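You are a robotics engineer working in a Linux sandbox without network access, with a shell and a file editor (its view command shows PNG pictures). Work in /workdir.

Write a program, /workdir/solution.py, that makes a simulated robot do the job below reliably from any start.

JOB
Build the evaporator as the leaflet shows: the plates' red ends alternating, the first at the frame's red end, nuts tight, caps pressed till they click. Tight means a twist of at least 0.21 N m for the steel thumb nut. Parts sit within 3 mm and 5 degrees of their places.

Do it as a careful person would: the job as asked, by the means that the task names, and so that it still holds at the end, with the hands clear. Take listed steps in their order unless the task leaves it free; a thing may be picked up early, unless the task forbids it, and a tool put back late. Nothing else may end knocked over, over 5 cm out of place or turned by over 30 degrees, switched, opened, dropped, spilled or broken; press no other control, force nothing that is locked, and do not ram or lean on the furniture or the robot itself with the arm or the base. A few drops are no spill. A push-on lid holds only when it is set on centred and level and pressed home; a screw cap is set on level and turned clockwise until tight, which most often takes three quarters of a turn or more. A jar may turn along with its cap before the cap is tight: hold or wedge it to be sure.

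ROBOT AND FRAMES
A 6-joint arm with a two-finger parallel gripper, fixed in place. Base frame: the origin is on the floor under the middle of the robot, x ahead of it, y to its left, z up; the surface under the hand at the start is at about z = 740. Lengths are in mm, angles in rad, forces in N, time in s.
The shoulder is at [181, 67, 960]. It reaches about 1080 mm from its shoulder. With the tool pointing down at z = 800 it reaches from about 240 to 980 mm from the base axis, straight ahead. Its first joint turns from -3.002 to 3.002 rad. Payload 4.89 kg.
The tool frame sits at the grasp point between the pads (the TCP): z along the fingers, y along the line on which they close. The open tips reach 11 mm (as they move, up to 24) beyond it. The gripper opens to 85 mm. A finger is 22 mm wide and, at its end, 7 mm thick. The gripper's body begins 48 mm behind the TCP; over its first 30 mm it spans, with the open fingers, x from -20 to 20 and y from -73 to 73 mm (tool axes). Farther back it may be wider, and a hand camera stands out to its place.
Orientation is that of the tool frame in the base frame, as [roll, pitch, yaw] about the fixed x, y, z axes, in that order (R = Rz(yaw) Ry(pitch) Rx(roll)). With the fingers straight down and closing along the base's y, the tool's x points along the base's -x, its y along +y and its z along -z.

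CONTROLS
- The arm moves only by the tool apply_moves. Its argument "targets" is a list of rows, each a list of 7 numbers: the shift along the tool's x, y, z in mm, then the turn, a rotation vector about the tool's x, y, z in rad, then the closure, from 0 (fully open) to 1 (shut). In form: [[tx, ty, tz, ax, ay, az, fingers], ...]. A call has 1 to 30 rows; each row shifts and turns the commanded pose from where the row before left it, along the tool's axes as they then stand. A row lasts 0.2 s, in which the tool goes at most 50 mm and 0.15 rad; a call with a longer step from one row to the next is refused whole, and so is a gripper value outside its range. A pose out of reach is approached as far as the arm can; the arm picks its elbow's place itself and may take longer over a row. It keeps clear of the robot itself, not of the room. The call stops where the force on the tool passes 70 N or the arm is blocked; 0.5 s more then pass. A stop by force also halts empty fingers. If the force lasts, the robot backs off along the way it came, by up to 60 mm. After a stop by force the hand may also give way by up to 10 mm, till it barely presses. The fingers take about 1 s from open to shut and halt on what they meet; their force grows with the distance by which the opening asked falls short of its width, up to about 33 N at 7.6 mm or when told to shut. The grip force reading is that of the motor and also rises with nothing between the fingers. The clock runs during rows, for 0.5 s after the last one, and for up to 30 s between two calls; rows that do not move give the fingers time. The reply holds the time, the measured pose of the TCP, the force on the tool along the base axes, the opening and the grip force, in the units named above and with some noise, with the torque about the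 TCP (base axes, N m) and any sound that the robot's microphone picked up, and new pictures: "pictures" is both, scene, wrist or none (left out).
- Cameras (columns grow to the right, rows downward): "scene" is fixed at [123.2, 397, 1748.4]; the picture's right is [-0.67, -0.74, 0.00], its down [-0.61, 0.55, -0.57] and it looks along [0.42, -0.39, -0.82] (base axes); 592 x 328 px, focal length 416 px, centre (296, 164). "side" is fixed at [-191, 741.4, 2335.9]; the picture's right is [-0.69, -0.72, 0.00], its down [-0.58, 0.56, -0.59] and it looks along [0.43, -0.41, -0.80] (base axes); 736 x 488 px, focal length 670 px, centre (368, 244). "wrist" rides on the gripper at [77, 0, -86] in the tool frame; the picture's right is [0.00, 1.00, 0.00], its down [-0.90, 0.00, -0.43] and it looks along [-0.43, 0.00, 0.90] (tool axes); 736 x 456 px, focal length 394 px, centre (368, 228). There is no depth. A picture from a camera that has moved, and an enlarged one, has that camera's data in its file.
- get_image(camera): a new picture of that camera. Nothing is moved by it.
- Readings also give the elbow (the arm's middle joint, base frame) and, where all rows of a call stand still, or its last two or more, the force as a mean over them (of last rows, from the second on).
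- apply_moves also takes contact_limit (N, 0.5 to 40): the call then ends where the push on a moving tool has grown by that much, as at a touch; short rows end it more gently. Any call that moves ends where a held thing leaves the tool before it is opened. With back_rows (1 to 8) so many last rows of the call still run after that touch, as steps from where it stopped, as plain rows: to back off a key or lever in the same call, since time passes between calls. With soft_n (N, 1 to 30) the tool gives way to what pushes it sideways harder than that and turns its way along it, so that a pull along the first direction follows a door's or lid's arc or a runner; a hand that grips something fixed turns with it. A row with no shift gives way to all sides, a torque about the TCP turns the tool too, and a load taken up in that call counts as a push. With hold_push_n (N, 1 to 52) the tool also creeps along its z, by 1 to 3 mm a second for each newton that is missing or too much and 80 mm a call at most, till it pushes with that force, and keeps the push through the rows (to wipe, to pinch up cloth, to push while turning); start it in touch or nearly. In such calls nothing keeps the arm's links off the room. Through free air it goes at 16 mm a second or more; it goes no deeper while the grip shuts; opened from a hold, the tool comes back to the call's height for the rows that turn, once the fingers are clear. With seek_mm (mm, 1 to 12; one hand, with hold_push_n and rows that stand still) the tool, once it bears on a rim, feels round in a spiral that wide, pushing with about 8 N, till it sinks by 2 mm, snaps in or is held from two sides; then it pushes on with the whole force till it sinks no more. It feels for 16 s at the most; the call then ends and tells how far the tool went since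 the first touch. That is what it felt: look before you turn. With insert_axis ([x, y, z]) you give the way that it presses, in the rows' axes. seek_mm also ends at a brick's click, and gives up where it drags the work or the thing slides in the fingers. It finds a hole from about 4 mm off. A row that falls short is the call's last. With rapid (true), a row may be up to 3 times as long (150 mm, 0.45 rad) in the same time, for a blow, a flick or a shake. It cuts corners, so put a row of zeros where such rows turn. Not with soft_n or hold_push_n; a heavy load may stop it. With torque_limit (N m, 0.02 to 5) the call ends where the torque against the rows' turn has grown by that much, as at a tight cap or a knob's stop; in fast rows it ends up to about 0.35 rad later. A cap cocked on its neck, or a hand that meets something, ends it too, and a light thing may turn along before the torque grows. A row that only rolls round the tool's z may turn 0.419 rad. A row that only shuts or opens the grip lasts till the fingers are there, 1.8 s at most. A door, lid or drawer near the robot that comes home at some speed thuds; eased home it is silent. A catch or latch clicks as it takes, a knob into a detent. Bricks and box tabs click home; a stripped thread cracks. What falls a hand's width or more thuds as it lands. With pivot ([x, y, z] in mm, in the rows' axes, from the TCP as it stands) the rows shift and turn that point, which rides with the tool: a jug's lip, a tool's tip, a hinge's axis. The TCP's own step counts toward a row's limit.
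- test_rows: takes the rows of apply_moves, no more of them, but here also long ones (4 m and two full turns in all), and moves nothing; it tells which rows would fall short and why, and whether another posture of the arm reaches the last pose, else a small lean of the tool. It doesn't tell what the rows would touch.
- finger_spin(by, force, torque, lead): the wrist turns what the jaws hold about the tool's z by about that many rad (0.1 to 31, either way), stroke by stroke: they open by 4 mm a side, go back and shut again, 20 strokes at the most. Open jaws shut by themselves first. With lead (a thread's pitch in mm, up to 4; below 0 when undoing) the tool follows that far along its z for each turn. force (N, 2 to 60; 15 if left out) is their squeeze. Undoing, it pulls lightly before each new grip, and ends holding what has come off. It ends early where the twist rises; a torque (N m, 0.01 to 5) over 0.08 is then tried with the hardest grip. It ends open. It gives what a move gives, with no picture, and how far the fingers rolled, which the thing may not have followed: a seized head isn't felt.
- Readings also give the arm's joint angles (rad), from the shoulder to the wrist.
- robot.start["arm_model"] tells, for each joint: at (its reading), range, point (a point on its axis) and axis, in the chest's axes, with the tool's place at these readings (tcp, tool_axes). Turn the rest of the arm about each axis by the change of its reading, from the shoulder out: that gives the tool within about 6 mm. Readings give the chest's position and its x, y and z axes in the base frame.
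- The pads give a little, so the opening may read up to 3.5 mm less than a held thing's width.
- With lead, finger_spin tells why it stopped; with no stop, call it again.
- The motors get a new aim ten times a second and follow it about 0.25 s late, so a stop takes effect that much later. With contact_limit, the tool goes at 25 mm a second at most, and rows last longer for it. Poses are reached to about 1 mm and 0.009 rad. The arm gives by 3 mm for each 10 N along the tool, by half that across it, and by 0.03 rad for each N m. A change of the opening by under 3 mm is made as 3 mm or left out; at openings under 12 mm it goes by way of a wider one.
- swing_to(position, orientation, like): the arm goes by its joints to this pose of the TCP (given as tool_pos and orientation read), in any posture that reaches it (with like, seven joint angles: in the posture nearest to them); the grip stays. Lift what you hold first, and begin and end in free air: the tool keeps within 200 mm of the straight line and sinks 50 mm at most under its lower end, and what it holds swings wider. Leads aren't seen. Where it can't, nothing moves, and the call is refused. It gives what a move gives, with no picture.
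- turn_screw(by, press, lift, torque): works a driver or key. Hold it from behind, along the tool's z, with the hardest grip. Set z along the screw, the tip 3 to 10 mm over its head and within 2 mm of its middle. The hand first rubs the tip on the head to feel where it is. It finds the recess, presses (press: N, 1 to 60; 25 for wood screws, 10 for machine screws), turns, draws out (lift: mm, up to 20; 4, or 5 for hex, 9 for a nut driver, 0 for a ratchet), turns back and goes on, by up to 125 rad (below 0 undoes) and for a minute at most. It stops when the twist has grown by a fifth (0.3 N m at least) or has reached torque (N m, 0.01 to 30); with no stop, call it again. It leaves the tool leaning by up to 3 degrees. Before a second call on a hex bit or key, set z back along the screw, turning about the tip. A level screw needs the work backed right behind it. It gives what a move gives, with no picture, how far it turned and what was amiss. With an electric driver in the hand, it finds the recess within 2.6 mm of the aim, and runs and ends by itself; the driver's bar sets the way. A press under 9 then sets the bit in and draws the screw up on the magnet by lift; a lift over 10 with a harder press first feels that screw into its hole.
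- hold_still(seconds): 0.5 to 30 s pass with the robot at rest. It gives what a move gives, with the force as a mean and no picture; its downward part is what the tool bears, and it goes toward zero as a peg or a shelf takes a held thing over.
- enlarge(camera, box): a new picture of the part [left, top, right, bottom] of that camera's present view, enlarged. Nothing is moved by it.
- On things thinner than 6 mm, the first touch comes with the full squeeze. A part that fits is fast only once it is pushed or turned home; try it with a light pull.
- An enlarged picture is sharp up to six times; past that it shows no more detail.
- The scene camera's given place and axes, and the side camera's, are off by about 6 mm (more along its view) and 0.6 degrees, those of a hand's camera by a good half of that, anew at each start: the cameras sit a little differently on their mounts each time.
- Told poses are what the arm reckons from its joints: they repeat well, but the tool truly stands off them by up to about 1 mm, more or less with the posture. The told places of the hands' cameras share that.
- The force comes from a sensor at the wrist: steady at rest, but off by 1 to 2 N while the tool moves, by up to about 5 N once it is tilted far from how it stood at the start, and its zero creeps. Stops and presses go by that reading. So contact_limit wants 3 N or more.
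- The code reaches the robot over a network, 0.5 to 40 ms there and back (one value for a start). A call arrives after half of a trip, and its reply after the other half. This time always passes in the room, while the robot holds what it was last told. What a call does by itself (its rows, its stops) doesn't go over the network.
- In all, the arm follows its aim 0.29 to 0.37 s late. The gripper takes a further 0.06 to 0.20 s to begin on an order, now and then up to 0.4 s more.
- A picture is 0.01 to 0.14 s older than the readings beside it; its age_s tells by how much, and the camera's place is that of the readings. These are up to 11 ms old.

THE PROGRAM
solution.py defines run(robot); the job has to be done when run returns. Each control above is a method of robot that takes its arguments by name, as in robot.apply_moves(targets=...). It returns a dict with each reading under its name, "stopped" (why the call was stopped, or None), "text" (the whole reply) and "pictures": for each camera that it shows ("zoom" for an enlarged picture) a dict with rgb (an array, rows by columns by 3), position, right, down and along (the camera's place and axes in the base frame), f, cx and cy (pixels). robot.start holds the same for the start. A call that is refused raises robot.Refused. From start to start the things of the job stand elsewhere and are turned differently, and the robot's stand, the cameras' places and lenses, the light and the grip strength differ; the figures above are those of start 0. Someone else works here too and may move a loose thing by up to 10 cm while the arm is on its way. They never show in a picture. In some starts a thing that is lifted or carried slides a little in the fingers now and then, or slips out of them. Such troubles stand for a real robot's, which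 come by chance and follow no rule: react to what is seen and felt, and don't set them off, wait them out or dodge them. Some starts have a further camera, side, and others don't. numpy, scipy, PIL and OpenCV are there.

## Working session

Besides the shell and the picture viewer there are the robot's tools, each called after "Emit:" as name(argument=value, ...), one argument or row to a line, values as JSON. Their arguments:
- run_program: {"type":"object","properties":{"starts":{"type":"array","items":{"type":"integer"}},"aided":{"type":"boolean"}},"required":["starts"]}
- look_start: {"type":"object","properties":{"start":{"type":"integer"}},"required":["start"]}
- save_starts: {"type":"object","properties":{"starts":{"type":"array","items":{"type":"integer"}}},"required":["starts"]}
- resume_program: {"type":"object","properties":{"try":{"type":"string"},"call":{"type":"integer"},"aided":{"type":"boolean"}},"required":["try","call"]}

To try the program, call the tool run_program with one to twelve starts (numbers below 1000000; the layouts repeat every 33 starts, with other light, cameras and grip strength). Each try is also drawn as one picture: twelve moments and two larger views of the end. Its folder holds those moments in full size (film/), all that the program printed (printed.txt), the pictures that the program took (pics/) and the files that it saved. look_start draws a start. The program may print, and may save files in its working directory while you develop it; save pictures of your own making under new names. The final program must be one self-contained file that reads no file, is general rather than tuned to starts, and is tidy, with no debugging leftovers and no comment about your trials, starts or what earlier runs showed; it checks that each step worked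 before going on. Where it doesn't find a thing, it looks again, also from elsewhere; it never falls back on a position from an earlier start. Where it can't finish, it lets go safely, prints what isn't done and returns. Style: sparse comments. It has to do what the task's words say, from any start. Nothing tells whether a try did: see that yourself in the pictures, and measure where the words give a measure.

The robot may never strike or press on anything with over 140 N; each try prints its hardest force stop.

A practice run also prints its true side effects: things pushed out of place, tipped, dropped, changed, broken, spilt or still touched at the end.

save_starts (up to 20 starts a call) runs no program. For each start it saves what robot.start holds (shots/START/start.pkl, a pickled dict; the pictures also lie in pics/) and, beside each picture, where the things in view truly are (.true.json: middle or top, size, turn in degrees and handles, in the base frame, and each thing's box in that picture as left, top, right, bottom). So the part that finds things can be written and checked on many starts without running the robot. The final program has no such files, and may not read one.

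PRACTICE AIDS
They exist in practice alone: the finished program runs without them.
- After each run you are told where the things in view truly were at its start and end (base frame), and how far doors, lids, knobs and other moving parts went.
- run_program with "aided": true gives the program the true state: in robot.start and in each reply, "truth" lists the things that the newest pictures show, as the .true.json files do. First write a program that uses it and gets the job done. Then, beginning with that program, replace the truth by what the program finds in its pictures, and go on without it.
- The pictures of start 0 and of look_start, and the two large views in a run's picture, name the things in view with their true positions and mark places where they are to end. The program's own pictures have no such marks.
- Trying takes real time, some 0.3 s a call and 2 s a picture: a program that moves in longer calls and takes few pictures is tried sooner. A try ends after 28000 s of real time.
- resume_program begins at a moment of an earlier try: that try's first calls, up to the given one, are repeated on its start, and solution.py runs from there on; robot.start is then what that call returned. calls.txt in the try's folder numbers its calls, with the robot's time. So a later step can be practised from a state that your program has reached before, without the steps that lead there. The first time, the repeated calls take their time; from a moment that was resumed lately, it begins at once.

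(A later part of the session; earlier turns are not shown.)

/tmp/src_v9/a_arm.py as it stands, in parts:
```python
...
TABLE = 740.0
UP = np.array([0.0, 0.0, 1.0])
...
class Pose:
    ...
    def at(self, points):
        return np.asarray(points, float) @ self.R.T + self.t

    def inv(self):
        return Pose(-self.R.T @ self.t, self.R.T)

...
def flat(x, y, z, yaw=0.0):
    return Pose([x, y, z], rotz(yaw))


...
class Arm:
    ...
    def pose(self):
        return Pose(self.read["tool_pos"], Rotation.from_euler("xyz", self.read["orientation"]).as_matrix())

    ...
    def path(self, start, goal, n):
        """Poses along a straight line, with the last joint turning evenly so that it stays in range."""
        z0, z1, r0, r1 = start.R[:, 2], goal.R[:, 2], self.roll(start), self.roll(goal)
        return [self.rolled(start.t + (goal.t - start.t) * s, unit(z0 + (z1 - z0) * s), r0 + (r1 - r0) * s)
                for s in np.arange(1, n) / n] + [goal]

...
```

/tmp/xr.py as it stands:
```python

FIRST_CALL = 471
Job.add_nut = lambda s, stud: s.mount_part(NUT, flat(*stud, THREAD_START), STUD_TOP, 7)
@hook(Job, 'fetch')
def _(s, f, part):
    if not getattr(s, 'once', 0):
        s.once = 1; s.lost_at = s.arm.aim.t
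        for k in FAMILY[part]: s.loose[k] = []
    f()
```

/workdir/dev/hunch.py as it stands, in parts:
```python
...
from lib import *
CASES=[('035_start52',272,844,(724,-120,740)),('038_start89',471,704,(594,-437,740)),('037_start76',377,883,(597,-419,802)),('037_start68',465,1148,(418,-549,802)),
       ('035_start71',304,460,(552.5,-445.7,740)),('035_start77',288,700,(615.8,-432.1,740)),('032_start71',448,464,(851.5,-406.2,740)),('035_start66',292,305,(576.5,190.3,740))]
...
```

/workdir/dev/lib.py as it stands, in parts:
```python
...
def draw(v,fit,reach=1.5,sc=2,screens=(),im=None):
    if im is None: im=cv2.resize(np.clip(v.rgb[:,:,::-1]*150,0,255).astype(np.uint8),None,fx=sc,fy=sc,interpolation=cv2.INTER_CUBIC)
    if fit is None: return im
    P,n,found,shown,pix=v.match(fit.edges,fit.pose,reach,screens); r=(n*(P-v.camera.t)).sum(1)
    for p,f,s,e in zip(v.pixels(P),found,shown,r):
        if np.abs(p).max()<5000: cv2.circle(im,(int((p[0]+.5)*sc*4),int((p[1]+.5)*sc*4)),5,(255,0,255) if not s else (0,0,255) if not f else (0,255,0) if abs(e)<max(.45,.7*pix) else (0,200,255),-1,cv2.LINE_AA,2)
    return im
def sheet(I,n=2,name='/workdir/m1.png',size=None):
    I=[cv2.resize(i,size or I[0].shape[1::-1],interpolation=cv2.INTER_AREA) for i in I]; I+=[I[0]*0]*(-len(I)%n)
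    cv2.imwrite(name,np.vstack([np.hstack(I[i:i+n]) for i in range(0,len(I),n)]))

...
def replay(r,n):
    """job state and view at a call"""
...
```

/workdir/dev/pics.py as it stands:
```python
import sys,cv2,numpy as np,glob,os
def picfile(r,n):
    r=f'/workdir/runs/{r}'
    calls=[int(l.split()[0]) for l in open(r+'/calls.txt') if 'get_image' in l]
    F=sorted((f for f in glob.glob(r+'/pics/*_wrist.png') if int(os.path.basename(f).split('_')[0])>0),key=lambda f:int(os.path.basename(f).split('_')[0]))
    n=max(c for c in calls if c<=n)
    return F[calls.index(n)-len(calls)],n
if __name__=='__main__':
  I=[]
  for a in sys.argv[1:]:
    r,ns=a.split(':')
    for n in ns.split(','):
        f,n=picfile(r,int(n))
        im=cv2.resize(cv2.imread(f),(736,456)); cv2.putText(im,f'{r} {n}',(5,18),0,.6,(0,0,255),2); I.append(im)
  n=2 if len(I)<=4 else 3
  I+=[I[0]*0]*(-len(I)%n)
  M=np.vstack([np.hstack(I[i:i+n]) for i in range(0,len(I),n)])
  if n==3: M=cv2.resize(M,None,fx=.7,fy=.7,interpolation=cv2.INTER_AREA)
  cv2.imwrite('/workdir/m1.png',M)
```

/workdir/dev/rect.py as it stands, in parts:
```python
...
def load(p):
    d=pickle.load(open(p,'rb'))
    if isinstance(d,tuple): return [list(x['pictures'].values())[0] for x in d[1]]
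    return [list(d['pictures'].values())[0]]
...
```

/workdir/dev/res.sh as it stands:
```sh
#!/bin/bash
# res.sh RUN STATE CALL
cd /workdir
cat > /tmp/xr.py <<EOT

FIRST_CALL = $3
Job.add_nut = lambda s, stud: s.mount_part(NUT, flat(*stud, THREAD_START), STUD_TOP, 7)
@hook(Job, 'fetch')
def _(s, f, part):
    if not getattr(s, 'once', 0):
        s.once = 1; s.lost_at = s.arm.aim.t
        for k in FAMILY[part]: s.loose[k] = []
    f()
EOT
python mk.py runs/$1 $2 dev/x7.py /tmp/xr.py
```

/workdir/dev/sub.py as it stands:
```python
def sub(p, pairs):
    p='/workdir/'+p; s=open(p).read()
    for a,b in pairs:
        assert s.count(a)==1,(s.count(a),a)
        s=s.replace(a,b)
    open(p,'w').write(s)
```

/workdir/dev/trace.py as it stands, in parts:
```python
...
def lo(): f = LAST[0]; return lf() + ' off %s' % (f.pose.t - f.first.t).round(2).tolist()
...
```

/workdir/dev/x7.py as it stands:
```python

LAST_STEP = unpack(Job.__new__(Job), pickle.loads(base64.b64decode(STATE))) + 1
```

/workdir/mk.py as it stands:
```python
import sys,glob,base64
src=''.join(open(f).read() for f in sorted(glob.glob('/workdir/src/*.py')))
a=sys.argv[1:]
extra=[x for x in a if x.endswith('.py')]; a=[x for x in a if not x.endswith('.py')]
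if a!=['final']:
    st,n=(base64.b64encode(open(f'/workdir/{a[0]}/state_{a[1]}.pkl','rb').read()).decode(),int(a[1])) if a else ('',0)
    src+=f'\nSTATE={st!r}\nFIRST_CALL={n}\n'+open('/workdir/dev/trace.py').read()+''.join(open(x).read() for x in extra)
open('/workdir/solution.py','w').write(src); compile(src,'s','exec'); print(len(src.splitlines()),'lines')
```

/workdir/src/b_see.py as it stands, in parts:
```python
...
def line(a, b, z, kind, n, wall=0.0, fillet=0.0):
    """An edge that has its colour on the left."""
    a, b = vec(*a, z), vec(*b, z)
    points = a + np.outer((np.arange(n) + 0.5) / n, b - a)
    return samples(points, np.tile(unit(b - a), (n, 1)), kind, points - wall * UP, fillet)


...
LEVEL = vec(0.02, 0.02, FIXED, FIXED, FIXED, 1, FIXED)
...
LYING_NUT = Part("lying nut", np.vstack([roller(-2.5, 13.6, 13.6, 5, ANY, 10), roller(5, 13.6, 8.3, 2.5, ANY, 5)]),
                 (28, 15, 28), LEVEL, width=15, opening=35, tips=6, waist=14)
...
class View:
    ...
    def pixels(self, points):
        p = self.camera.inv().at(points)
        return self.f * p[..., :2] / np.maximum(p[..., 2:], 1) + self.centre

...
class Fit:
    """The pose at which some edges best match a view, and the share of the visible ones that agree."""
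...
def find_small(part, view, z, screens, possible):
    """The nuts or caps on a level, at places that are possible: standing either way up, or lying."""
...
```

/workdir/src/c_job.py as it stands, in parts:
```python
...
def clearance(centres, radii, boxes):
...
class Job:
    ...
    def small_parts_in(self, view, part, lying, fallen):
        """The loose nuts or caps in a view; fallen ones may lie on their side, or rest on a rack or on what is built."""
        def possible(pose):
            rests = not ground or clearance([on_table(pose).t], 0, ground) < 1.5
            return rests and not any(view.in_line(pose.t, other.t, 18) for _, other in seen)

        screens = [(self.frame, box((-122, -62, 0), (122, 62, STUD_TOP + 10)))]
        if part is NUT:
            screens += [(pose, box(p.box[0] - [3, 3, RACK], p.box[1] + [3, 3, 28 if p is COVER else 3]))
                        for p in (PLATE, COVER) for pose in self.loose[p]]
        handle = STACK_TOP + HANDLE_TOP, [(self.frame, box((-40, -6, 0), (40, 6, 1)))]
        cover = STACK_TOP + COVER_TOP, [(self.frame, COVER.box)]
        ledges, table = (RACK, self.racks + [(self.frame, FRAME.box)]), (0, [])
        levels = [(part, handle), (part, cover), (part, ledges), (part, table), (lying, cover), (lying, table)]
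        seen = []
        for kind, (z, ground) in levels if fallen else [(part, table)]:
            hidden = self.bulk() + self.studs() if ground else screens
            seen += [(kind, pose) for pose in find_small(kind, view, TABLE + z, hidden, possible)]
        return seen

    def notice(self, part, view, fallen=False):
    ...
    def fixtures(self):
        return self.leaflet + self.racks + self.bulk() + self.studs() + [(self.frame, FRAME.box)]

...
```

```bash
cd /workdir && grep -E "HUNCH|   at |take [ln]|PUT|placed|SLIP|  !" runs/043_start89/log.txt | grep -v -e "out of reach" -e '->' | cut -c1-140 | sed -n 4,48p;  python dev/pics.py 043_start89:526,529,612,620
```

```text
[527 852.9s]  take lying nut [ 254.7 -274.3  740. ] y127.8 tilt0.0
[595 947.6s] HUNCH (array([ 595. , -431.3,  740. ]), 'in frame', array([-118.6,   73.5,    0. ]))
[596 964.6s]      at [ 595.3 -431.7  874. ] yaw 150 F [-0.7, -0.6, 0.9] None gap 43.7
[597 966.3s]      at [ 595.5 -431.5  800.1] yaw 150 F [-0.5, -0.6, 1.0] [-0.14, -1.02, 0.62] gap 43.7
[598 967.7s]      at [ 595.5 -431.5  800.2] yaw 150 F [-0.6, -0.4, 1.2] [-0.43, -0.57, 1.15] gap 43.7
[599 969.1s]      at [ 595.5 -431.5  800.2] yaw 150 F [-0.5, -0.5, 1.3] [-0.43, -0.56, 1.22] gap 43.7
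[600 971.8s]      at [ 594.8 -430.9  767.9] yaw 150 F [-0.3, -0.7, 1.2] None gap 43.7
[601 972.8s]      at [ 594.7 -430.9  767.9] yaw 150 F [-0.4, -0.8, 1.2] [-0.28, -0.69, 1.14] gap 43.7
[602 974.4s]      at [ 594.7 -431.6  767.6] yaw 150 F [-0.5, -0.7, 1.0] [-0.31, -0.7, 1.13] gap 26.3
[603 976.0s]      at [ 594.8 -431.9  771.5] yaw 150 F [-0.2, -0.7, 0.3] [-0.17, -0.52, 0.41] gap 26.3
[604 977.1s]      at [ 594.7 -431.9  771.4] yaw 150 F [-0.2, -0.7, 0.3] [-0.16, -0.57, 0.41] gap 26.3
[605 978.6s]    ! {} [594.3, -430.8, 873.6] F [-0.2, -0.5, 0.9] gap 0.0 stopped in row 6: the held thing left the tool; the commande {}
[605 978.6s]      at [ 594.3 -430.8  873.6] yaw 150 F [-0.2, -0.5, 0.9] None gap 0.0
[605 978.6s] SLIPPED none gap 0.0 [ 594.3 -430.8  873.6]
[606 980.0s]      at [ 594.4 -430.8  873.6] yaw 150 F [-0.2, -0.3, 0.7] [-0.24, -0.56, 0.78] gap 11.8
[607 981.1s]      at [ 594.4 -430.8  873.6] yaw 150 F [-0.2, -0.7, 0.8] None gap 11.8
[608 982.3s]      at [ 594.4 -430.8  873.6] yaw 150 F [-0.1, -0.6, 0.8] [-0.23, -0.55, 0.76] gap 0.0
[609 983.5s]      at [ 594.4 -430.8  873.6] yaw 150 F [-0.4, -0.5, 0.8] [-0.22, -0.57, 0.78] gap 11.8
[610 984.5s]      at [ 594.4 -430.8  873.6] yaw 150 F [-0.3, -0.6, 0.7] None gap 11.8
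[610 984.5s] PUT ASIDE at [ 594.4 -430.8  873.6]
[614 992.6s]  take nut [ 589.6 -446.2  740. ] y0.0 tilt0.0
[621 1006.3s]  take lying nut [ 629.1 -521.2  740. ] y132.8 tilt0.0
[627 1018.1s]    ! {'contact_limit': 6} [623.6, -510.9, 781.8] F [-0.2, -0.2, 3.7] gap 34.8 stopped in row 8: the force on the tool changed 
[629 1019.8s]  take nut [ 589.3 -446.3  740. ] y-0.0 tilt0.0
[637 1033.0s]  take nut [ 569.2 -428.8  802. ] y0.0 tilt0.0
[704 1117.2s] HUNCH (array([ 588.9, -445.2,  740. ]), 'in frame', array([-104.3,   78.8,    0. ]))
[705 1134.3s]      at [ 589.8 -445.6  873.8] yaw 128 F [-0.2, -1.1, 0.9] None gap 44.4
[706 1135.9s]      at [ 590.  -446.8  800.8] yaw 128 F [-0.2, -0.9, 0.7] [-0.03, -1.16, 0.49] gap 44.4
[707 1137.3s]      at [ 590.  -446.7  800.8] yaw 128 F [-0.2, -1.1, 0.9] [-0.14, -1.0, 0.85] gap 44.4
[708 1138.8s]      at [ 589.9 -445.8  800.8] yaw 128 F [-0.4, -1.1, 0.9] [-0.19, -1.22, 0.91] gap 44.4
[709 1141.2s]      at [ 589.7 -445.8  769.2] yaw 127 F [-0.3, -1.1, 1.1] None gap 44.4
[710 1142.2s]      at [ 589.6 -445.8  769.3] yaw 127 F [-0.5, -1.0, 0.6] [-0.18, -0.96, 0.76] gap 44.4
[711 1143.3s]      at [ 589.7 -445.8  769.3] yaw 127 F [0.1, -1.3, 0.9] [-0.22, -1.01, 0.76] gap 44.4
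[712 1144.3s]      at [ 589.6 -445.8  769.3] yaw 127 F [-0.4, -1.0, 0.8] [-0.2, -1.01, 0.76] gap 44.4
[713 1145.3s]      at [ 589.7 -445.8  769.3] yaw 127 F [-0.3, -0.9, 0.9] [-0.17, -1.02, 0.74] gap 44.4
[714 1146.3s]      at [ 589.6 -445.8  769.3] yaw 127 F [0.0, -0.9, 0.7] [-0.19, -1.0, 0.75] gap 44.4
[715 1148.0s]      at [ 589.6 -445.8  769.3] yaw 127 F [-0.4, -0.9, 1.0] [-0.26, -0.98, 0.89] gap 26.6
[716 1149.6s]      at [ 589.7 -445.6  773.1] yaw 127 F [-0.4, -1.0, 0.2] [-0.37, -0.98, 0.12] gap 26.6
[717 1150.7s]      at [ 589.7 -445.6  773.1] yaw 127 F [-0.4, -1.0, 0.1] [-0.35, -0.96, 0.1] gap 26.6
[718 1152.5s]      at [ 589.6 -445.8  874.1] yaw 127 F [-0.1, -0.8, 0.3] None gap 26.6
[719 1155.9s]      at [ 609.6 -194.6  872.4] yaw -134 F [-0.6, -1.1, 0.6] None gap 26.6
[720 1160.0s]      at [ 609.9 -194.8  790.2] yaw -135 F [-0.6, -1.1, 0.8] None gap 26.6
[721 1161.1s]      at [ 609.9 -194.8  790.2] yaw -135 F [-0.6, -1.0, 0.6] [-0.52, -0.99, 0.62] gap 26.6
[722 1162.1s]      at [ 609.9 -194.8  790.2] yaw -135 F [-0.3, -0.9, 0.7] [-0.52, -0.98, 0.61] gap 26.6
[723 1164.4s]    ! {'contact_limit': 4} [610.1, -194.8, 769.9] F [-0.6, -0.9, 0.7] gap 26.3 stopped in row 9: the force on the tool changed 
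```

View /workdir/m1.png

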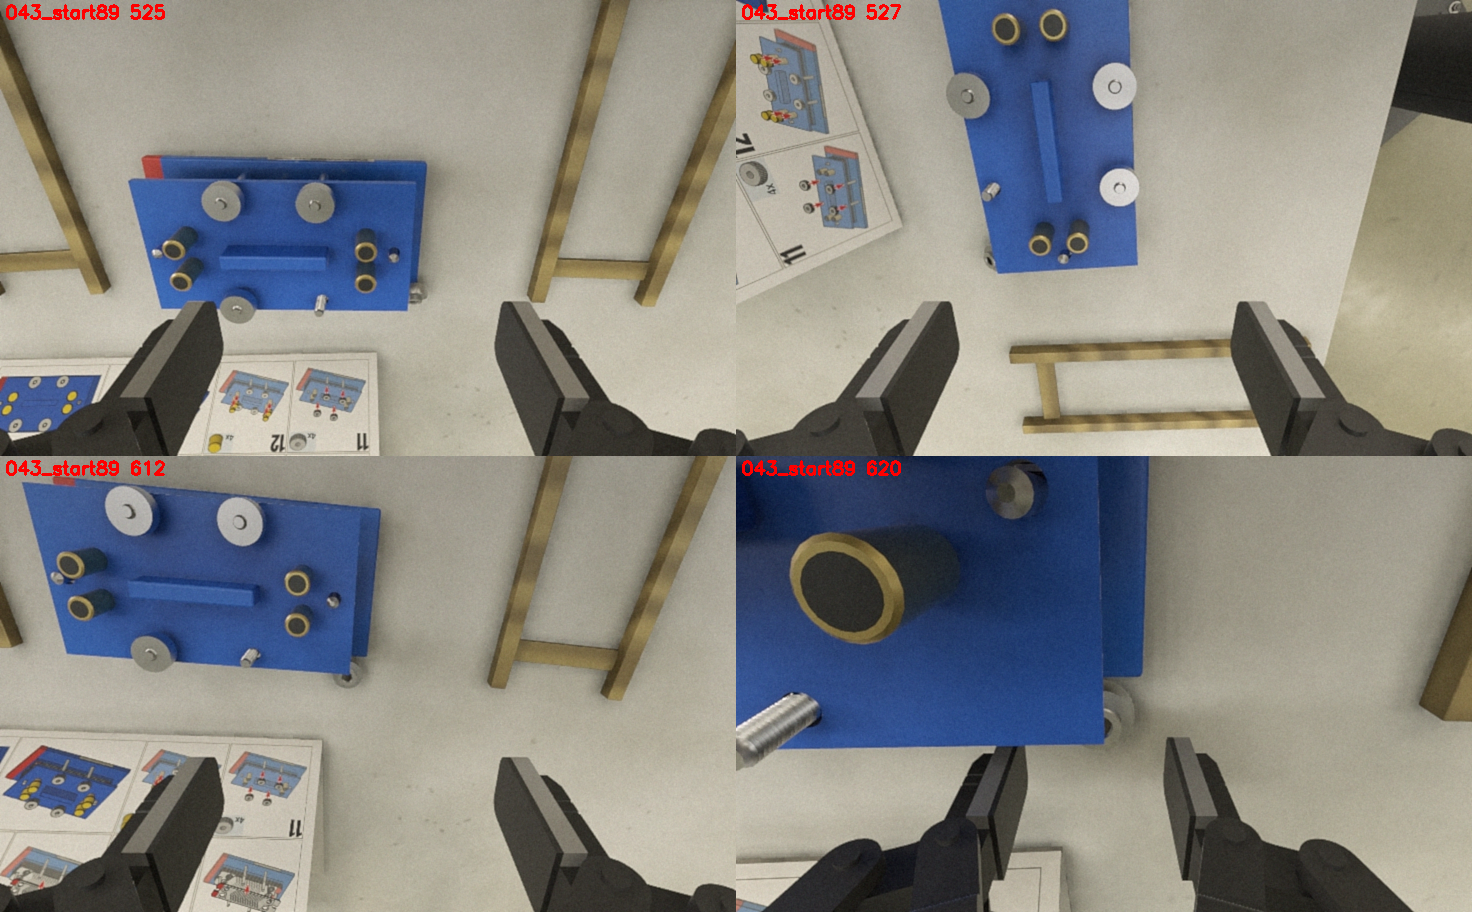

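```bash
cd /workdir && cat > /tmp/lf.py <<'EOF'
import sys; sys.path.insert(0,'/workdir/dev')
from lib import *
T={}
for s in range(33):
    for f in glob.glob(f'shots/{s}/pics/*.true.json'):
        d=json.load(open(f)); d=d if isinstance(d,list) else d.get('things',d)
        for t in d:
            if 'leaflet' in t.get('name',''): T[s]=t
print(T[0], len(T))
for d in sorted(glob.glob('runs/03[0128]_start*')):
    s=int(d.split('start')[1]); st=pickle.load(open(d+'/state_31.pkl','rb')) if os.path.exists(d+'/state_31.pkl') else None
    if not st or s%33 not in T or not st['leaflet']: continue
    (p,(lo,hi)),=st['leaflet']; p=Pose(*p); t=T[s%33]; m=p.inv().at(t['middle'])
    nuts=[p.inv().at(q[0]) for q in st['loose'][2]+st['loose'][3]]
    near=[(round(q[0]-m[0]),round(q[2])) for q in nuts if abs(q[0]-m[0])<330 and q[2]<60]
    print(s,'covers left %.0f right %.0f'%(m[0]-lo[0],hi[0]-m[0]),'depth',m[2].round(),near)
EOF
python /tmp/lf.py; python dev/pics.py 043_start89:623,626
```

```text
Traceback (most recent call last):
  File "/tmp/lf.py", line 9, in <module>
    print(T[0], len(T))
          ~^^^
KeyError: 0
```

View /workdir/m1.png

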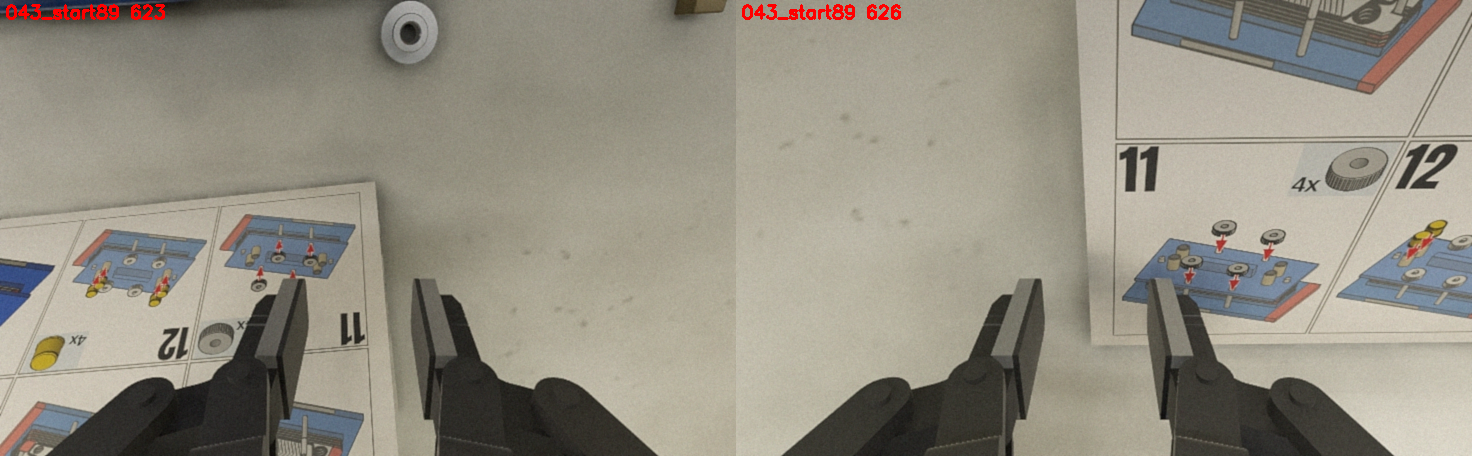

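```bash
cd /workdir && ls shots/0 shots/0/pics; grep -l leaflet shots/*/pics/*.true.json shots/*/*.json 2>/dev/null | wc -l; cat > /tmp/lf.py <<'EOF'
import sys; sys.path.insert(0,'/workdir/dev')
from lib import *
j,v=replay('043_start89',623); (p,(lo,hi)),=j.leaflet
print('box',lo,hi,'tilt',np.degrees(np.arccos(p.R[2,2])),'phantom',p.inv().at([[629,-521,740],[629,-521,755]]))
im=draw(v,None,sc=1)
for x in (lo[0],hi[0]):
    a,b=v.pixels(p.at([[x,lo[1],0],[x,lo[1]+120,0]])).astype(int); cv2.line(im,tuple(map(int,a)),tuple(map(int,b)),(0,0,255),1)
a,b=v.pixels(p.at([[lo[0],lo[1],0],[hi[0],lo[1],0]])).astype(int); cv2.line(im,tuple(map(int,a)),tuple(map(int,b)),(0,0,255),1)
I=[im]
j,v=replay('043_start89',626); f=Fit(LYING_NUT.edges,flat(623.6,-510.9,740,np.radians(132.8)),v,LEVEL); print(f.share,f.count,f.pose.t); I.append(draw(v,f,sc=1))
j,v=replay('038_start89',17); I.append(draw(v,None,sc=1)); j,v=replay('038_start89',19); I.append(draw(v,None,sc=1))
sheet(I,2)
EOF
python /tmp/lf.py
```

```text
shots/0:
pics
start.pkl

shots/0/pics:
000_scene.json
000_scene.png
000_scene.true.json
000_side.json
000_side.png
000_side.true.json
000_wrist.json
000_wrist.png
000_wrist.true.json
0
box [-165.87 -182.9  -120.  ] [290.77 140.88   2.  ] tilt 60.12093455329006 phantom [[-139.68 -179.16   -6.5 ]
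 [-139.68 -166.16    0.98]]
0.08620689655172414 5 [ 621.89 -508.26  740.  ]
```

View /workdir/m1.png

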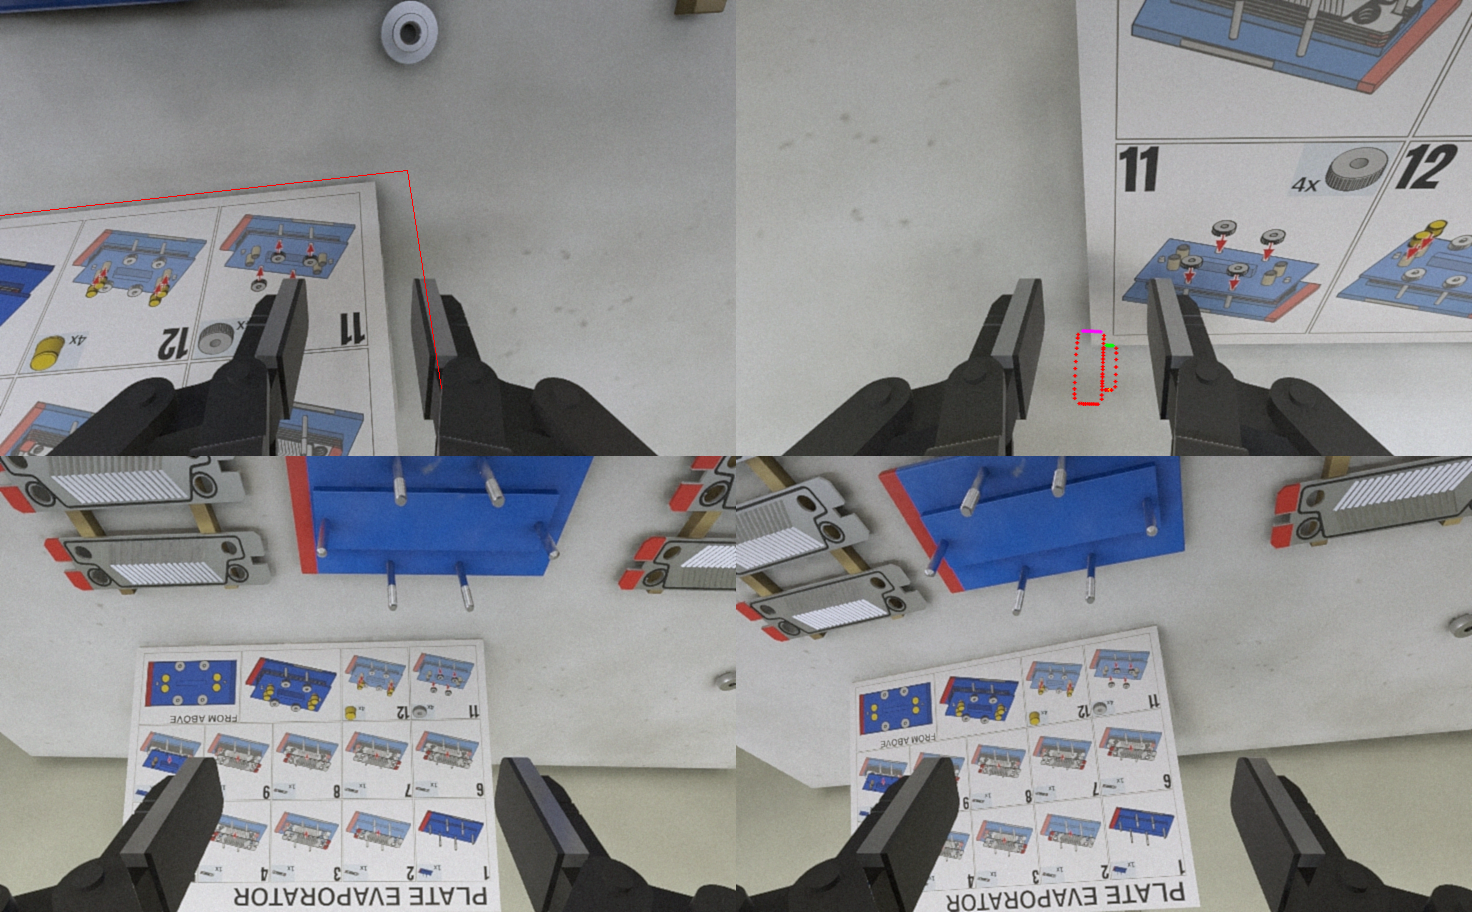

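```bash
cd /workdir && cat > /tmp/e5.py <<'EOF'
import sys; sys.path.insert(0,'/workdir/dev')
from sub import sub
sub('src/c_job.py',[
('''            seen += [(kind, pose) for pose in find_small(kind, view, TABLE + z, hidden, possible)]
''','''            seen += [(kind, pose) for pose in find_small(kind, view, TABLE + z, hidden, possible)
                     if clearance([pose.t + 15 * UP], 0, self.fixtures()) > 2]
''')])
EOF
python /tmp/e5.py && dev/res.sh 035_start52 390 390
```

```text
1668 lines
```

Emit:
resume_program(
  try="runs/035_start52",
  call=390,
)

```text
start 52: the program ran to its end; ended at 1143 s after 247 calls; force stops 0; side effects: none; picture: runs/044_start52/film.png
truly, at the start (base frame, mm): evaporator frame middle [585.0, -421.0, 780.0], turned 41.0 degrees; channel plate middle [595.0, -97.0, 756.0], turned -130.0 degrees; channel plate middle [214.0, -482.0, 756.0], turned -130.0 degrees; channel plate middle [657.0, -152.0, 756.0], turned -131.0 degrees; channel plate middle [279.0, -534.0, 756.0], turned -131.0 degrees; channel plate middle [720.0, -206.0, 756.0], turned -130.0 degrees; channel plate middle [343.0, -587.0, 756.0], turned -130.0 degrees; channel plate middle [782.0, -261.0, 756.0], turned -131.0 degrees; channel plate middle [408.0, -639.0, 756.0], turned -131.0 degrees; blue pressure plate middle [435.0, -291.0, 756.0], turned -131.0 degrees; steel thumb nut middle [754.0, 75.0, 748.0], turned 174.0 degrees; steel thumb nut middle [778.0, -26.0, 748.0], turned -81.0 degrees; steel thumb nut middle [878.0, -116.0, 748.0], turned -27.0 degrees; steel thumb nut middle [938.0, -162.0, 748.0], turned 160.0 degrees; yellow port cap middle [155.0, -714.0, 749.0], turned 124.0 degrees; yellow port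 cap middle [198.0, -644.0, 749.0], turned -9.0 degrees
truly, at the end (base frame, mm): evaporator frame middle [585.0, -421.0, 780.0], turned 41.0 degrees; channel plate middle [584.0, -421.0, 770.0], turned -139.0 degrees; channel plate middle [585.0, -422.0, 766.0], turned 41.0 degrees; channel plate middle [584.0, -421.0, 778.0], turned -139.0 degrees; channel plate middle [585.0, -422.0, 774.0], turned 42.0 degrees; channel plate middle [584.0, -421.0, 786.0], turned -139.0 degrees; channel plate middle [584.0, -421.0, 782.0], turned 41.0 degrees; channel plate middle [584.0, -422.0, 794.0], turned -139.0 degrees; channel plate middle [584.0, -421.0, 790.0], turned 41.0 degrees; blue pressure plate middle [584.0, -422.0, 812.0], turned -139.0 degrees; steel thumb nut middle [590.0, -478.0, 816.0], turned 118.0 degrees; steel thumb nut middle [530.0, -409.0, 816.0], turned -158.0 degrees; steel thumb nut middle [579.0, -365.0, 816.0], turned -55.0 degrees; steel thumb nut middle [640.0, -434.0, 816.0], turned 118.0 degrees; yellow port cap middle [155.0, -714.0, 749.0], turned 124.0 degrees; yellow port cap middle [198.0, -644.0, 749.0], turned -9.0 degrees
The evaporator is built.
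637 search nut@390+4 miss lying@396 search nut@396+11 miss lying@409 search nut@409+25 miss lying@436 search nut@436+26 miss lying@464 dislodge@464 search nut@553+2 miss lying@557 slip lying@569 search nut@572+4 standup nut@587
```

```bash
cd /workdir && dev/res.sh 035_start77 407 407
```

```text
1668 lines
```

Emit:
resume_program(
  try="runs/035_start77",
  call=407,
)

```text
start 77: the program ran to its end; ended at 781 s after 76 calls; force stops 0; side effects: none; picture: runs/045_start77/film.png
truly, at the start (base frame, mm): evaporator frame middle [536.0, -534.0, 780.0], turned -122.0 degrees; channel plate middle [576.0, -245.0, 756.0], turned -122.0 degrees; channel plate middle [227.0, -598.0, 756.0], turned -133.0 degrees; channel plate middle [645.0, -291.0, 756.0], turned -123.0 degrees; channel plate middle [289.0, -654.0, 756.0], turned -134.0 degrees; channel plate middle [714.0, -337.0, 756.0], turned -122.0 degrees; channel plate middle [350.0, -710.0, 756.0], turned -133.0 degrees; channel plate middle [784.0, -383.0, 756.0], turned -123.0 degrees; channel plate middle [411.0, -766.0, 756.0], turned -134.0 degrees; blue pressure plate middle [398.0, -423.0, 756.0], turned -146.0 degrees; steel thumb nut middle [799.0, -78.0, 748.0], turned 84.0 degrees; steel thumb nut middle [792.0, -170.0, 748.0], turned 123.0 degrees; steel thumb nut middle [934.0, -303.0, 748.0], turned -104.0 degrees; steel thumb nut middle [999.0, -291.0, 748.0], turned 136.0 degrees; yellow port cap middle [250.0, -859.0, 749.0], turned 67.0 degrees; yellow port cap middle [236.0, -799.0, 749.0], turned -4.0 degrees
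truly, at the end (base frame, mm): evaporator frame middle [536.0, -534.0, 780.0], turned -122.0 degrees; channel plate middle [536.0, -534.0, 766.0], turned -122.0 degrees; channel plate middle [536.0, -533.0, 770.0], turned 58.0 degrees; channel plate middle [536.0, -534.0, 774.0], turned -122.0 degrees; channel plate middle [536.0, -535.0, 778.0], turned 58.0 degrees; channel plate middle [536.0, -534.0, 782.0], turned -122.0 degrees; channel plate middle [536.0, -535.0, 786.0], turned 58.0 degrees; channel plate middle [536.0, -535.0, 790.0], turned -122.0 degrees; channel plate middle [536.0, -535.0, 794.0], turned 58.0 degrees; blue pressure plate middle [536.0, -535.0, 812.0], turned -122.0 degrees; steel thumb nut middle [515.0, -481.0, 816.0], turned 66.0 degrees; steel thumb nut middle [593.0, -530.0, 816.0], turned -167.0 degrees; steel thumb nut middle [557.0, -586.0, 816.0], turned -116.0 degrees; steel thumb nut middle [480.0, -537.0, 816.0], turned -175.0 degrees; yellow port cap middle [250.0, -859.0, 749.0], turned 67.0 degrees; yellow port cap middle [236.0, -799.0, 749.0], turned -4.0 degrees
The evaporator is built.
483 search nut@407+11 standup lying nut@433 seek@477
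```

```bash
cd /workdir && rm -rf /tmp/src_v10 && cp -r src /tmp/src_v10 && python mk.py dev/x9.py
```

```text
1684 lines
```

Emit:
run_program(
  starts=[78,79,80,81,85,86],
)

```text
start 78: the program ran to its end; ended at 1201 s after 850 calls; force stops 0; side effects: none; picture: runs/046_start78/film.png
truly, at the start (base frame, mm): evaporator frame middle [592.0, -582.0, 780.0], turned -133.0 degrees; channel plate middle [663.0, -319.0, 756.0], turned -130.0 degrees; channel plate middle [272.0, -674.0, 756.0], turned -125.0 degrees; channel plate middle [725.0, -374.0, 756.0], turned -131.0 degrees; channel plate middle [341.0, -720.0, 756.0], turned -126.0 degrees; channel plate middle [787.0, -429.0, 756.0], turned -130.0 degrees; channel plate middle [410.0, -766.0, 756.0], turned -125.0 degrees; channel plate middle [849.0, -484.0, 756.0], turned -131.0 degrees; channel plate middle [479.0, -812.0, 756.0], turned -126.0 degrees; blue pressure plate middle [482.0, -494.0, 756.0], turned -137.0 degrees; steel thumb nut middle [905.0, -269.0, 748.0], turned 80.0 degrees; steel thumb nut middle [815.0, -143.0, 748.0], turned 41.0 degrees; steel thumb nut middle [862.0, -305.0, 748.0], turned 77.0 degrees; steel thumb nut middle [1026.0, -415.0, 748.0], turned -51.0 degrees; yellow port cap middle [176.0, -864.0, 749.0], turned 44.0 degrees; yellow port cap middle [330.0, -875.0, 749.0], turned -148.0 degrees
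truly, at the end (base frame, mm): evaporator frame middle [592.0, -582.0, 780.0], turned -133.0 degrees; channel plate middle [592.0, -582.0, 766.0], turned -134.0 degrees; channel plate middle [592.0, -582.0, 770.0], turned 46.0 degrees; channel plate middle [592.0, -582.0, 774.0], turned -134.0 degrees; channel plate middle [591.0, -582.0, 778.0], turned 46.0 degrees; channel plate middle [592.0, -582.0, 786.0], turned 46.0 degrees; channel plate middle [592.0, -582.0, 782.0], turned -134.0 degrees; channel plate middle [592.0, -582.0, 794.0], turned 46.0 degrees; channel plate middle [592.0, -582.0, 790.0], turned -134.0 degrees; blue pressure plate middle [593.0, -582.0, 812.0], turned -133.0 degrees; steel thumb nut middle [536.0, -574.0, 816.0], turned 133.0 degrees; steel thumb nut middle [581.0, -526.0, 816.0], turned -1.0 degrees; steel thumb nut middle [603.0, -637.0, 816.0], turned 53.0 degrees; steel thumb nut middle [648.0, -589.0, 816.0], turned -116.0 degrees; yellow port cap middle [536.0, -623.0, 821.0], turned 98.0 degrees; yellow port cap middle [690.0, -528.0, 765.0], turned -87.0 degrees
The evaporator is built.
850 | drop search nut@256+2 standup nut@274 | drop | drop search nut@368+4 standup nut@385 | drop seated False@465 search nut@465+2 | drop seated False@511 search cap@511+2 seek@531 | drop seated False@563 search cap@563+2 standup cap@578 | drop seated False@660 search cap@660+27 | dislodge@775 search cap@710+130 FAILED a cap is nowhere to be seen@840

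start 79: the program ran to its end; ended at 884 s after 670 calls; force stops 0; side effects: none; picture: runs/046_start79/film.png
truly, at the start (base frame, mm): evaporator frame middle [560.0, -392.0, 780.0], turned -135.0 degrees; channel plate middle [611.0, -97.0, 756.0], turned -134.0 degrees; channel plate middle [191.0, -444.0, 756.0], turned -133.0 degrees; channel plate middle [669.0, -156.0, 756.0], turned -135.0 degrees; channel plate middle [253.0, -499.0, 756.0], turned -134.0 degrees; channel plate middle [728.0, -215.0, 756.0], turned -134.0 degrees; channel plate middle [315.0, -554.0, 756.0], turned -133.0 degrees; channel plate middle [786.0, -274.0, 756.0], turned -135.0 degrees; channel plate middle [377.0, -609.0, 756.0], turned -134.0 degrees; blue pressure plate middle [407.0, -298.0, 756.0], turned -138.0 degrees; steel thumb nut middle [697.0, 40.0, 748.0], turned -9.0 degrees; steel thumb nut middle [728.0, -11.0, 748.0], turned -44.0 degrees; steel thumb nut middle [871.0, -158.0, 748.0], turned -118.0 degrees; steel thumb nut middle [899.0, -346.0, 748.0], turned 45.0 degrees; yellow port cap middle [140.0, -605.0, 749.0], turned 85.0 degrees; yellow port cap middle [273.0, -745.0, 749.0], turned -29.0 degrees
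truly, at the end (base frame, mm): evaporator frame middle [560.0, -392.0, 780.0], turned -135.0 degrees; channel plate middle [560.0, -392.0, 774.0], turned -135.0 degrees; channel plate middle [560.0, -393.0, 766.0], turned -135.0 degrees; channel plate middle [561.0, -393.0, 782.0], turned -135.0 degrees; channel plate middle [560.0, -393.0, 770.0], turned 45.0 degrees; channel plate middle [560.0, -393.0, 790.0], turned -135.0 degrees; channel plate middle [560.0, -393.0, 778.0], turned 45.0 degrees; channel plate middle [561.0, -392.0, 794.0], turned 45.0 degrees; channel plate middle [560.0, -393.0, 786.0], turned 45.0 degrees; blue pressure plate middle [561.0, -393.0, 812.0], turned -135.0 degrees; steel thumb nut middle [504.0, -383.0, 816.0], turned -24.0 degrees; steel thumb nut middle [570.0, -448.0, 816.0], turned -49.0 degrees; steel thumb nut middle [616.0, -401.0, 816.0], turned -131.0 degrees; steel thumb nut middle [551.0, -336.0, 816.0], turned 29.0 degrees; yellow port cap middle [503.0, -433.0, 821.0], turned 105.0 degrees; yellow port cap middle [522.0, -452.0, 821.0], turned 33.0 degrees
The evaporator is built.
670 slip press@231 search press@234+2 | slip nut@270 drop seated False@296 | drop search nut@334+2 seek@361 | drop | miss nut@387 drop search nut@403+2 | drop seated False@450 search cap@450+2 | drop seated False@502 search cap@502+2 | drop search cap@541+2 standup cap@556 | drop search cap@636+2 seek@662

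start 80: the program ran to its end; ended at 2306 s after 1400 calls; force stops 0; side effects: none; picture: runs/046_start80/film.png
truly, at the start (base frame, mm): evaporator frame middle [446.0, -520.0, 780.0], turned -147.0 degrees; channel plate middle [484.0, -201.0, 756.0], turned -135.0 degrees; channel plate middle [97.0, -527.0, 756.0], turned -136.0 degrees; channel plate middle [542.0, -261.0, 756.0], turned -136.0 degrees; channel plate middle [156.0, -586.0, 756.0], turned -137.0 degrees; channel plate middle [599.0, -322.0, 756.0], turned -135.0 degrees; channel plate middle [214.0, -645.0, 756.0], turned -136.0 degrees; channel plate middle [656.0, -382.0, 756.0], turned -136.0 degrees; channel plate middle [273.0, -704.0, 756.0], turned -137.0 degrees; blue pressure plate middle [304.0, -400.0, 756.0], turned -118.0 degrees; steel thumb nut middle [605.0, -44.0, 748.0], turned -158.0 degrees; steel thumb nut middle [730.0, -236.0, 748.0], turned -6.0 degrees; steel thumb nut middle [688.0, -148.0, 748.0], turned 180.0 degrees; steel thumb nut middle [810.0, -123.0, 748.0], turned -11.0 degrees; yellow port cap middle [96.0, -733.0, 749.0], turned -71.0 degrees; yellow port cap middle [106.0, -828.0, 749.0], turned -115.0 degrees
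truly, at the end (base frame, mm): evaporator frame middle [446.0, -520.0, 780.0], turned -147.0 degrees; channel plate middle [446.0, -521.0, 766.0], turned -147.0 degrees; channel plate middle [446.0, -521.0, 770.0], turned 33.0 degrees; channel plate middle [446.0, -520.0, 774.0], turned -147.0 degrees; channel plate middle [446.0, -521.0, 778.0], turned 33.0 degrees; channel plate middle [446.0, -520.0, 782.0], turned -147.0 degrees; channel plate middle [446.0, -521.0, 786.0], turned 33.0 degrees; channel plate middle [446.0, -521.0, 790.0], turned -147.0 degrees; channel plate middle [446.0, -521.0, 794.0], turned 33.0 degrees; blue pressure plate middle [447.0, -521.0, 812.0], turned -147.0 degrees; steel thumb nut middle [449.0, -464.0, 816.0], turned 158.0 degrees; steel thumb nut middle [393.0, -500.0, 816.0], turned 19.0 degrees; steel thumb nut middle [444.0, -577.0, 816.0], turned 136.0 degrees; steel thumb nut middle [499.0, -541.0, 816.0], turned -7.0 degrees; yellow port cap middle [382.0, -547.0, 821.0], turned -11.0 degrees; yellow port cap middle [497.0, -472.0, 821.0], turned -43.0 degrees
The evaporator is built.
1400 slip chann@99 search chann@102+2 | drop | drop search nut@294+2 standup nut@312 | drop search nut@386+2 standup nut@399 | drop seated False@477 search nut@477+6 miss lying@485 search nut@485+2 miss nut@503 search nut@503+2 miss nut@518 search nut@518+9 miss lying@529 dislodge@529 search nut@603+25 miss lying@630 search nut@630+11 miss nut@643 search nut@643+11 miss nut@656 search nut@656+47 miss lying@705 dislodge@705 search nut@783+36 miss nut@821 miss nut@823 search nut@823+65 miss nut@897 search nut@897+44 miss lying@943 dislodge@943 search nut@1032+2 standup nut@1048 | drop search cap@1120+2 | drop search cap@1164+2 standup lying cap@1177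 standup cap@1207 | drop search cap@1281+2 standup cap@1293 | drop search cap@1366+2

start 81: the program ran to its end; ended at 1392 s after 963 calls; force stops 0; side effects: none; picture: runs/046_start81/film.png
truly, at the start (base frame, mm): evaporator frame middle [566.0, -420.0, 780.0], turned -134.0 degrees; channel plate middle [661.0, -82.0, 756.0], turned -144.0 degrees; channel plate middle [266.0, -481.0, 756.0], turned -146.0 degrees; channel plate middle [707.0, -151.0, 756.0], turned -145.0 degrees; channel plate middle [313.0, -549.0, 756.0], turned -147.0 degrees; channel plate middle [754.0, -219.0, 756.0], turned -144.0 degrees; channel plate middle [360.0, -618.0, 756.0], turned -146.0 degrees; channel plate middle [801.0, -288.0, 756.0], turned -145.0 degrees; channel plate middle [407.0, -686.0, 756.0], turned -147.0 degrees; blue pressure plate middle [455.0, -325.0, 756.0], turned -138.0 degrees; steel thumb nut middle [939.0, -38.0, 748.0], turned -22.0 degrees; steel thumb nut middle [848.0, -19.0, 748.0], turned -137.0 degrees; steel thumb nut middle [886.0, -59.0, 748.0], turned -56.0 degrees; steel thumb nut middle [923.0, -403.0, 748.0], turned -135.0 degrees; yellow port cap middle [93.0, -633.0, 749.0], turned 151.0 degrees; yellow port cap middle [214.0, -738.0, 749.0], turned 131.0 degrees
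truly, at the end (base frame, mm): evaporator frame middle [566.0, -420.0, 780.0], turned -134.0 degrees; channel plate middle [566.0, -420.0, 774.0], turned -134.0 degrees; channel plate middle [566.0, -420.0, 766.0], turned -134.0 degrees; channel plate middle [567.0, -420.0, 778.0], turned 46.0 degrees; channel plate middle [566.0, -420.0, 770.0], turned 46.0 degrees; channel plate middle [566.0, -420.0, 786.0], turned 46.0 degrees; channel plate middle [566.0, -420.0, 782.0], turned -134.0 degrees; channel plate middle [567.0, -420.0, 794.0], turned 46.0 degrees; channel plate middle [566.0, -420.0, 790.0], turned -134.0 degrees; blue pressure plate middle [567.0, -420.0, 812.0], turned -134.0 degrees; steel thumb nut middle [510.0, -412.0, 816.0], turned -80.0 degrees; steel thumb nut middle [556.0, -364.0, 816.0], turned -174.0 degrees; steel thumb nut middle [576.0, -476.0, 816.0], turned -21.0 degrees; steel thumb nut middle [622.0, -428.0, 816.0], turned 78.0 degrees; yellow port cap middle [510.0, -460.0, 821.0], turned -150.0 degrees; yellow port cap middle [529.0, -479.0, 821.0], turned -178.0 degrees
The evaporator is built.
963 | drop | drop seated False@301 search nut@301+4 | drop search nut@341+2 standup nut@357 | drop search nut@423+2 | drop | drop | drop search cap@527+2 | drop seated False@582 search cap@582+2 miss lying@586 miss cap@588 search cap@588+4 miss cap@594 search cap@594+6 miss cap@602 dislodge@602 search cap@667+65 miss cap@734 search cap@734+65 miss cap@801 search cap@801+65 miss cap@872 search cap@872+65

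start 85: the program ran to its end; ended at 1143 s after 823 calls; force stops 0; side effects: none; picture: runs/046_start85/film.png
truly, at the start (base frame, mm): evaporator frame middle [585.0, -421.0, 780.0], turned 41.0 degrees; channel plate middle [595.0, -97.0, 756.0], turned -130.0 degrees; channel plate middle [214.0, -482.0, 756.0], turned -130.0 degrees; channel plate middle [657.0, -152.0, 756.0], turned -131.0 degrees; channel plate middle [279.0, -534.0, 756.0], turned -131.0 degrees; channel plate middle [720.0, -206.0, 756.0], turned -130.0 degrees; channel plate middle [343.0, -587.0, 756.0], turned -130.0 degrees; channel plate middle [782.0, -261.0, 756.0], turned -131.0 degrees; channel plate middle [408.0, -639.0, 756.0], turned -131.0 degrees; blue pressure plate middle [435.0, -291.0, 756.0], turned -131.0 degrees; steel thumb nut middle [754.0, 75.0, 748.0], turned 174.0 degrees; steel thumb nut middle [778.0, -26.0, 748.0], turned -81.0 degrees; steel thumb nut middle [878.0, -116.0, 748.0], turned -27.0 degrees; steel thumb nut middle [938.0, -162.0, 748.0], turned 160.0 degrees; yellow port cap middle [155.0, -714.0, 749.0], turned 124.0 degrees; yellow port cap middle [198.0, -644.0, 749.0], turned -9.0 degrees
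truly, at the end (base frame, mm): evaporator frame middle [584.0, -421.0, 780.0], turned 42.0 degrees; channel plate middle [584.0, -421.0, 770.0], turned -138.0 degrees; channel plate middle [584.0, -421.0, 766.0], turned 41.0 degrees; channel plate middle [584.0, -422.0, 778.0], turned -138.0 degrees; channel plate middle [584.0, -422.0, 774.0], turned 42.0 degrees; channel plate middle [584.0, -422.0, 786.0], turned -138.0 degrees; channel plate middle [584.0, -422.0, 782.0], turned 42.0 degrees; channel plate middle [585.0, -421.0, 794.0], turned -139.0 degrees; channel plate middle [584.0, -422.0, 790.0], turned 42.0 degrees; blue pressure plate middle [585.0, -422.0, 812.0], turned -138.0 degrees; steel thumb nut middle [590.0, -478.0, 816.0], turned 126.0 degrees; steel thumb nut middle [579.0, -365.0, 816.0], turned -40.0 degrees; steel thumb nut middle [640.0, -434.0, 816.0], turned -57.0 degrees; steel thumb nut middle [529.0, -409.0, 816.0], turned 131.0 degrees; yellow port cap middle [627.0, -366.0, 821.0], turned -153.0 degrees; yellow port cap middle [524.0, -458.0, 821.0], turned -157.0 degrees
The evaporator is built.
823 slip chann@210 search chann@213+2 | drop | miss nut@298 search nut@298+2 drop seated False@327 search nut@327+2 standup lying nut@340 | drop | drop search nut@414+2 standup nut@430 seek@483 | drop search cap@500+2 seek@519 | miss cap@526 search cap@526+9 miss cap@537 drop search cap@553+2 | drop search cap@599+2 | miss cap@631 search cap@631+65 standup lying cap@708 drop search cap@712+2 standup lying cap@727 standup cap@763

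start 86: the program ran to its end; ended at 1957 s after 1176 calls; force stops 0; side effects: none; picture: runs/046_start86/film.png
truly, at the start (base frame, mm): evaporator frame middle [533.0, -597.0, 780.0], turned -133.0 degrees; channel plate middle [529.0, -235.0, 756.0], turned -132.0 degrees; channel plate middle [150.0, -638.0, 756.0], turned -125.0 degrees; channel plate middle [589.0, -292.0, 756.0], turned -133.0 degrees; channel plate middle [219.0, -685.0, 756.0], turned -126.0 degrees; channel plate middle [649.0, -349.0, 756.0], turned -132.0 degrees; channel plate middle [287.0, -731.0, 756.0], turned -125.0 degrees; channel plate middle [710.0, -406.0, 756.0], turned -133.0 degrees; channel plate middle [356.0, -778.0, 756.0], turned -126.0 degrees; blue pressure plate middle [379.0, -476.0, 756.0], turned -128.0 degrees; steel thumb nut middle [723.0, -160.0, 748.0], turned -113.0 degrees; steel thumb nut middle [758.0, -196.0, 748.0], turned -49.0 degrees; steel thumb nut middle [873.0, -425.0, 748.0], turned 52.0 degrees; steel thumb nut middle [829.0, -222.0, 748.0], turned 173.0 degrees; yellow port cap middle [46.0, -756.0, 749.0], turned -96.0 degrees; yellow port cap middle [106.0, -786.0, 749.0], turned -110.0 degrees
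truly, at the end (base frame, mm): evaporator frame middle [533.0, -597.0, 780.0], turned -133.0 degrees; channel plate middle [533.0, -596.0, 766.0], turned -133.0 degrees; channel plate middle [532.0, -597.0, 774.0], turned -133.0 degrees; channel plate middle [533.0, -597.0, 770.0], turned 47.0 degrees; channel plate middle [533.0, -597.0, 782.0], turned -133.0 degrees; channel plate middle [533.0, -598.0, 778.0], turned 47.0 degrees; channel plate middle [533.0, -597.0, 786.0], turned 47.0 degrees; channel plate middle [533.0, -597.0, 790.0], turned -133.0 degrees; channel plate middle [533.0, -598.0, 794.0], turned 47.0 degrees; blue pressure plate middle [533.0, -597.0, 812.0], turned -133.0 degrees; steel thumb nut middle [521.0, -542.0, 816.0], turned 130.0 degrees; steel thumb nut middle [589.0, -604.0, 816.0], turned -166.0 degrees; steel thumb nut middle [544.0, -653.0, 816.0], turned 40.0 degrees; steel thumb nut middle [477.0, -590.0, 816.0], turned 141.0 degrees; yellow port cap middle [476.0, -639.0, 821.0], turned 75.0 degrees; yellow port cap middle [496.0, -657.0, 821.0], turned -130.0 degrees
The evaporator is built.
1176 | drop search nut@253+2 | drop search nut@292+2 miss lying@296 search nut@296+2 miss lying@300 search nut@300+11 miss lying@313 search nut@313+15 | drop search nut@368+2 standup nut@384 | miss lying@438 search nut@438+61 miss lying@501 search nut@501+61 miss lying@564 search nut@564+61 miss lying@627 dislodge@627 search nut@711+2 drop seated False@737 search nut@737+2 miss nut@747 search nut@747+2 standup nut@763 | search cap@817+21 drop seated False@862 search cap@862+9 standup cap@881 | drop search cap@942+2 standup cap@958 | drop search cap@1028+2 | drop search cap@1070+2 miss cap@1074 standup lying cap@1085 standup cap@1115
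```

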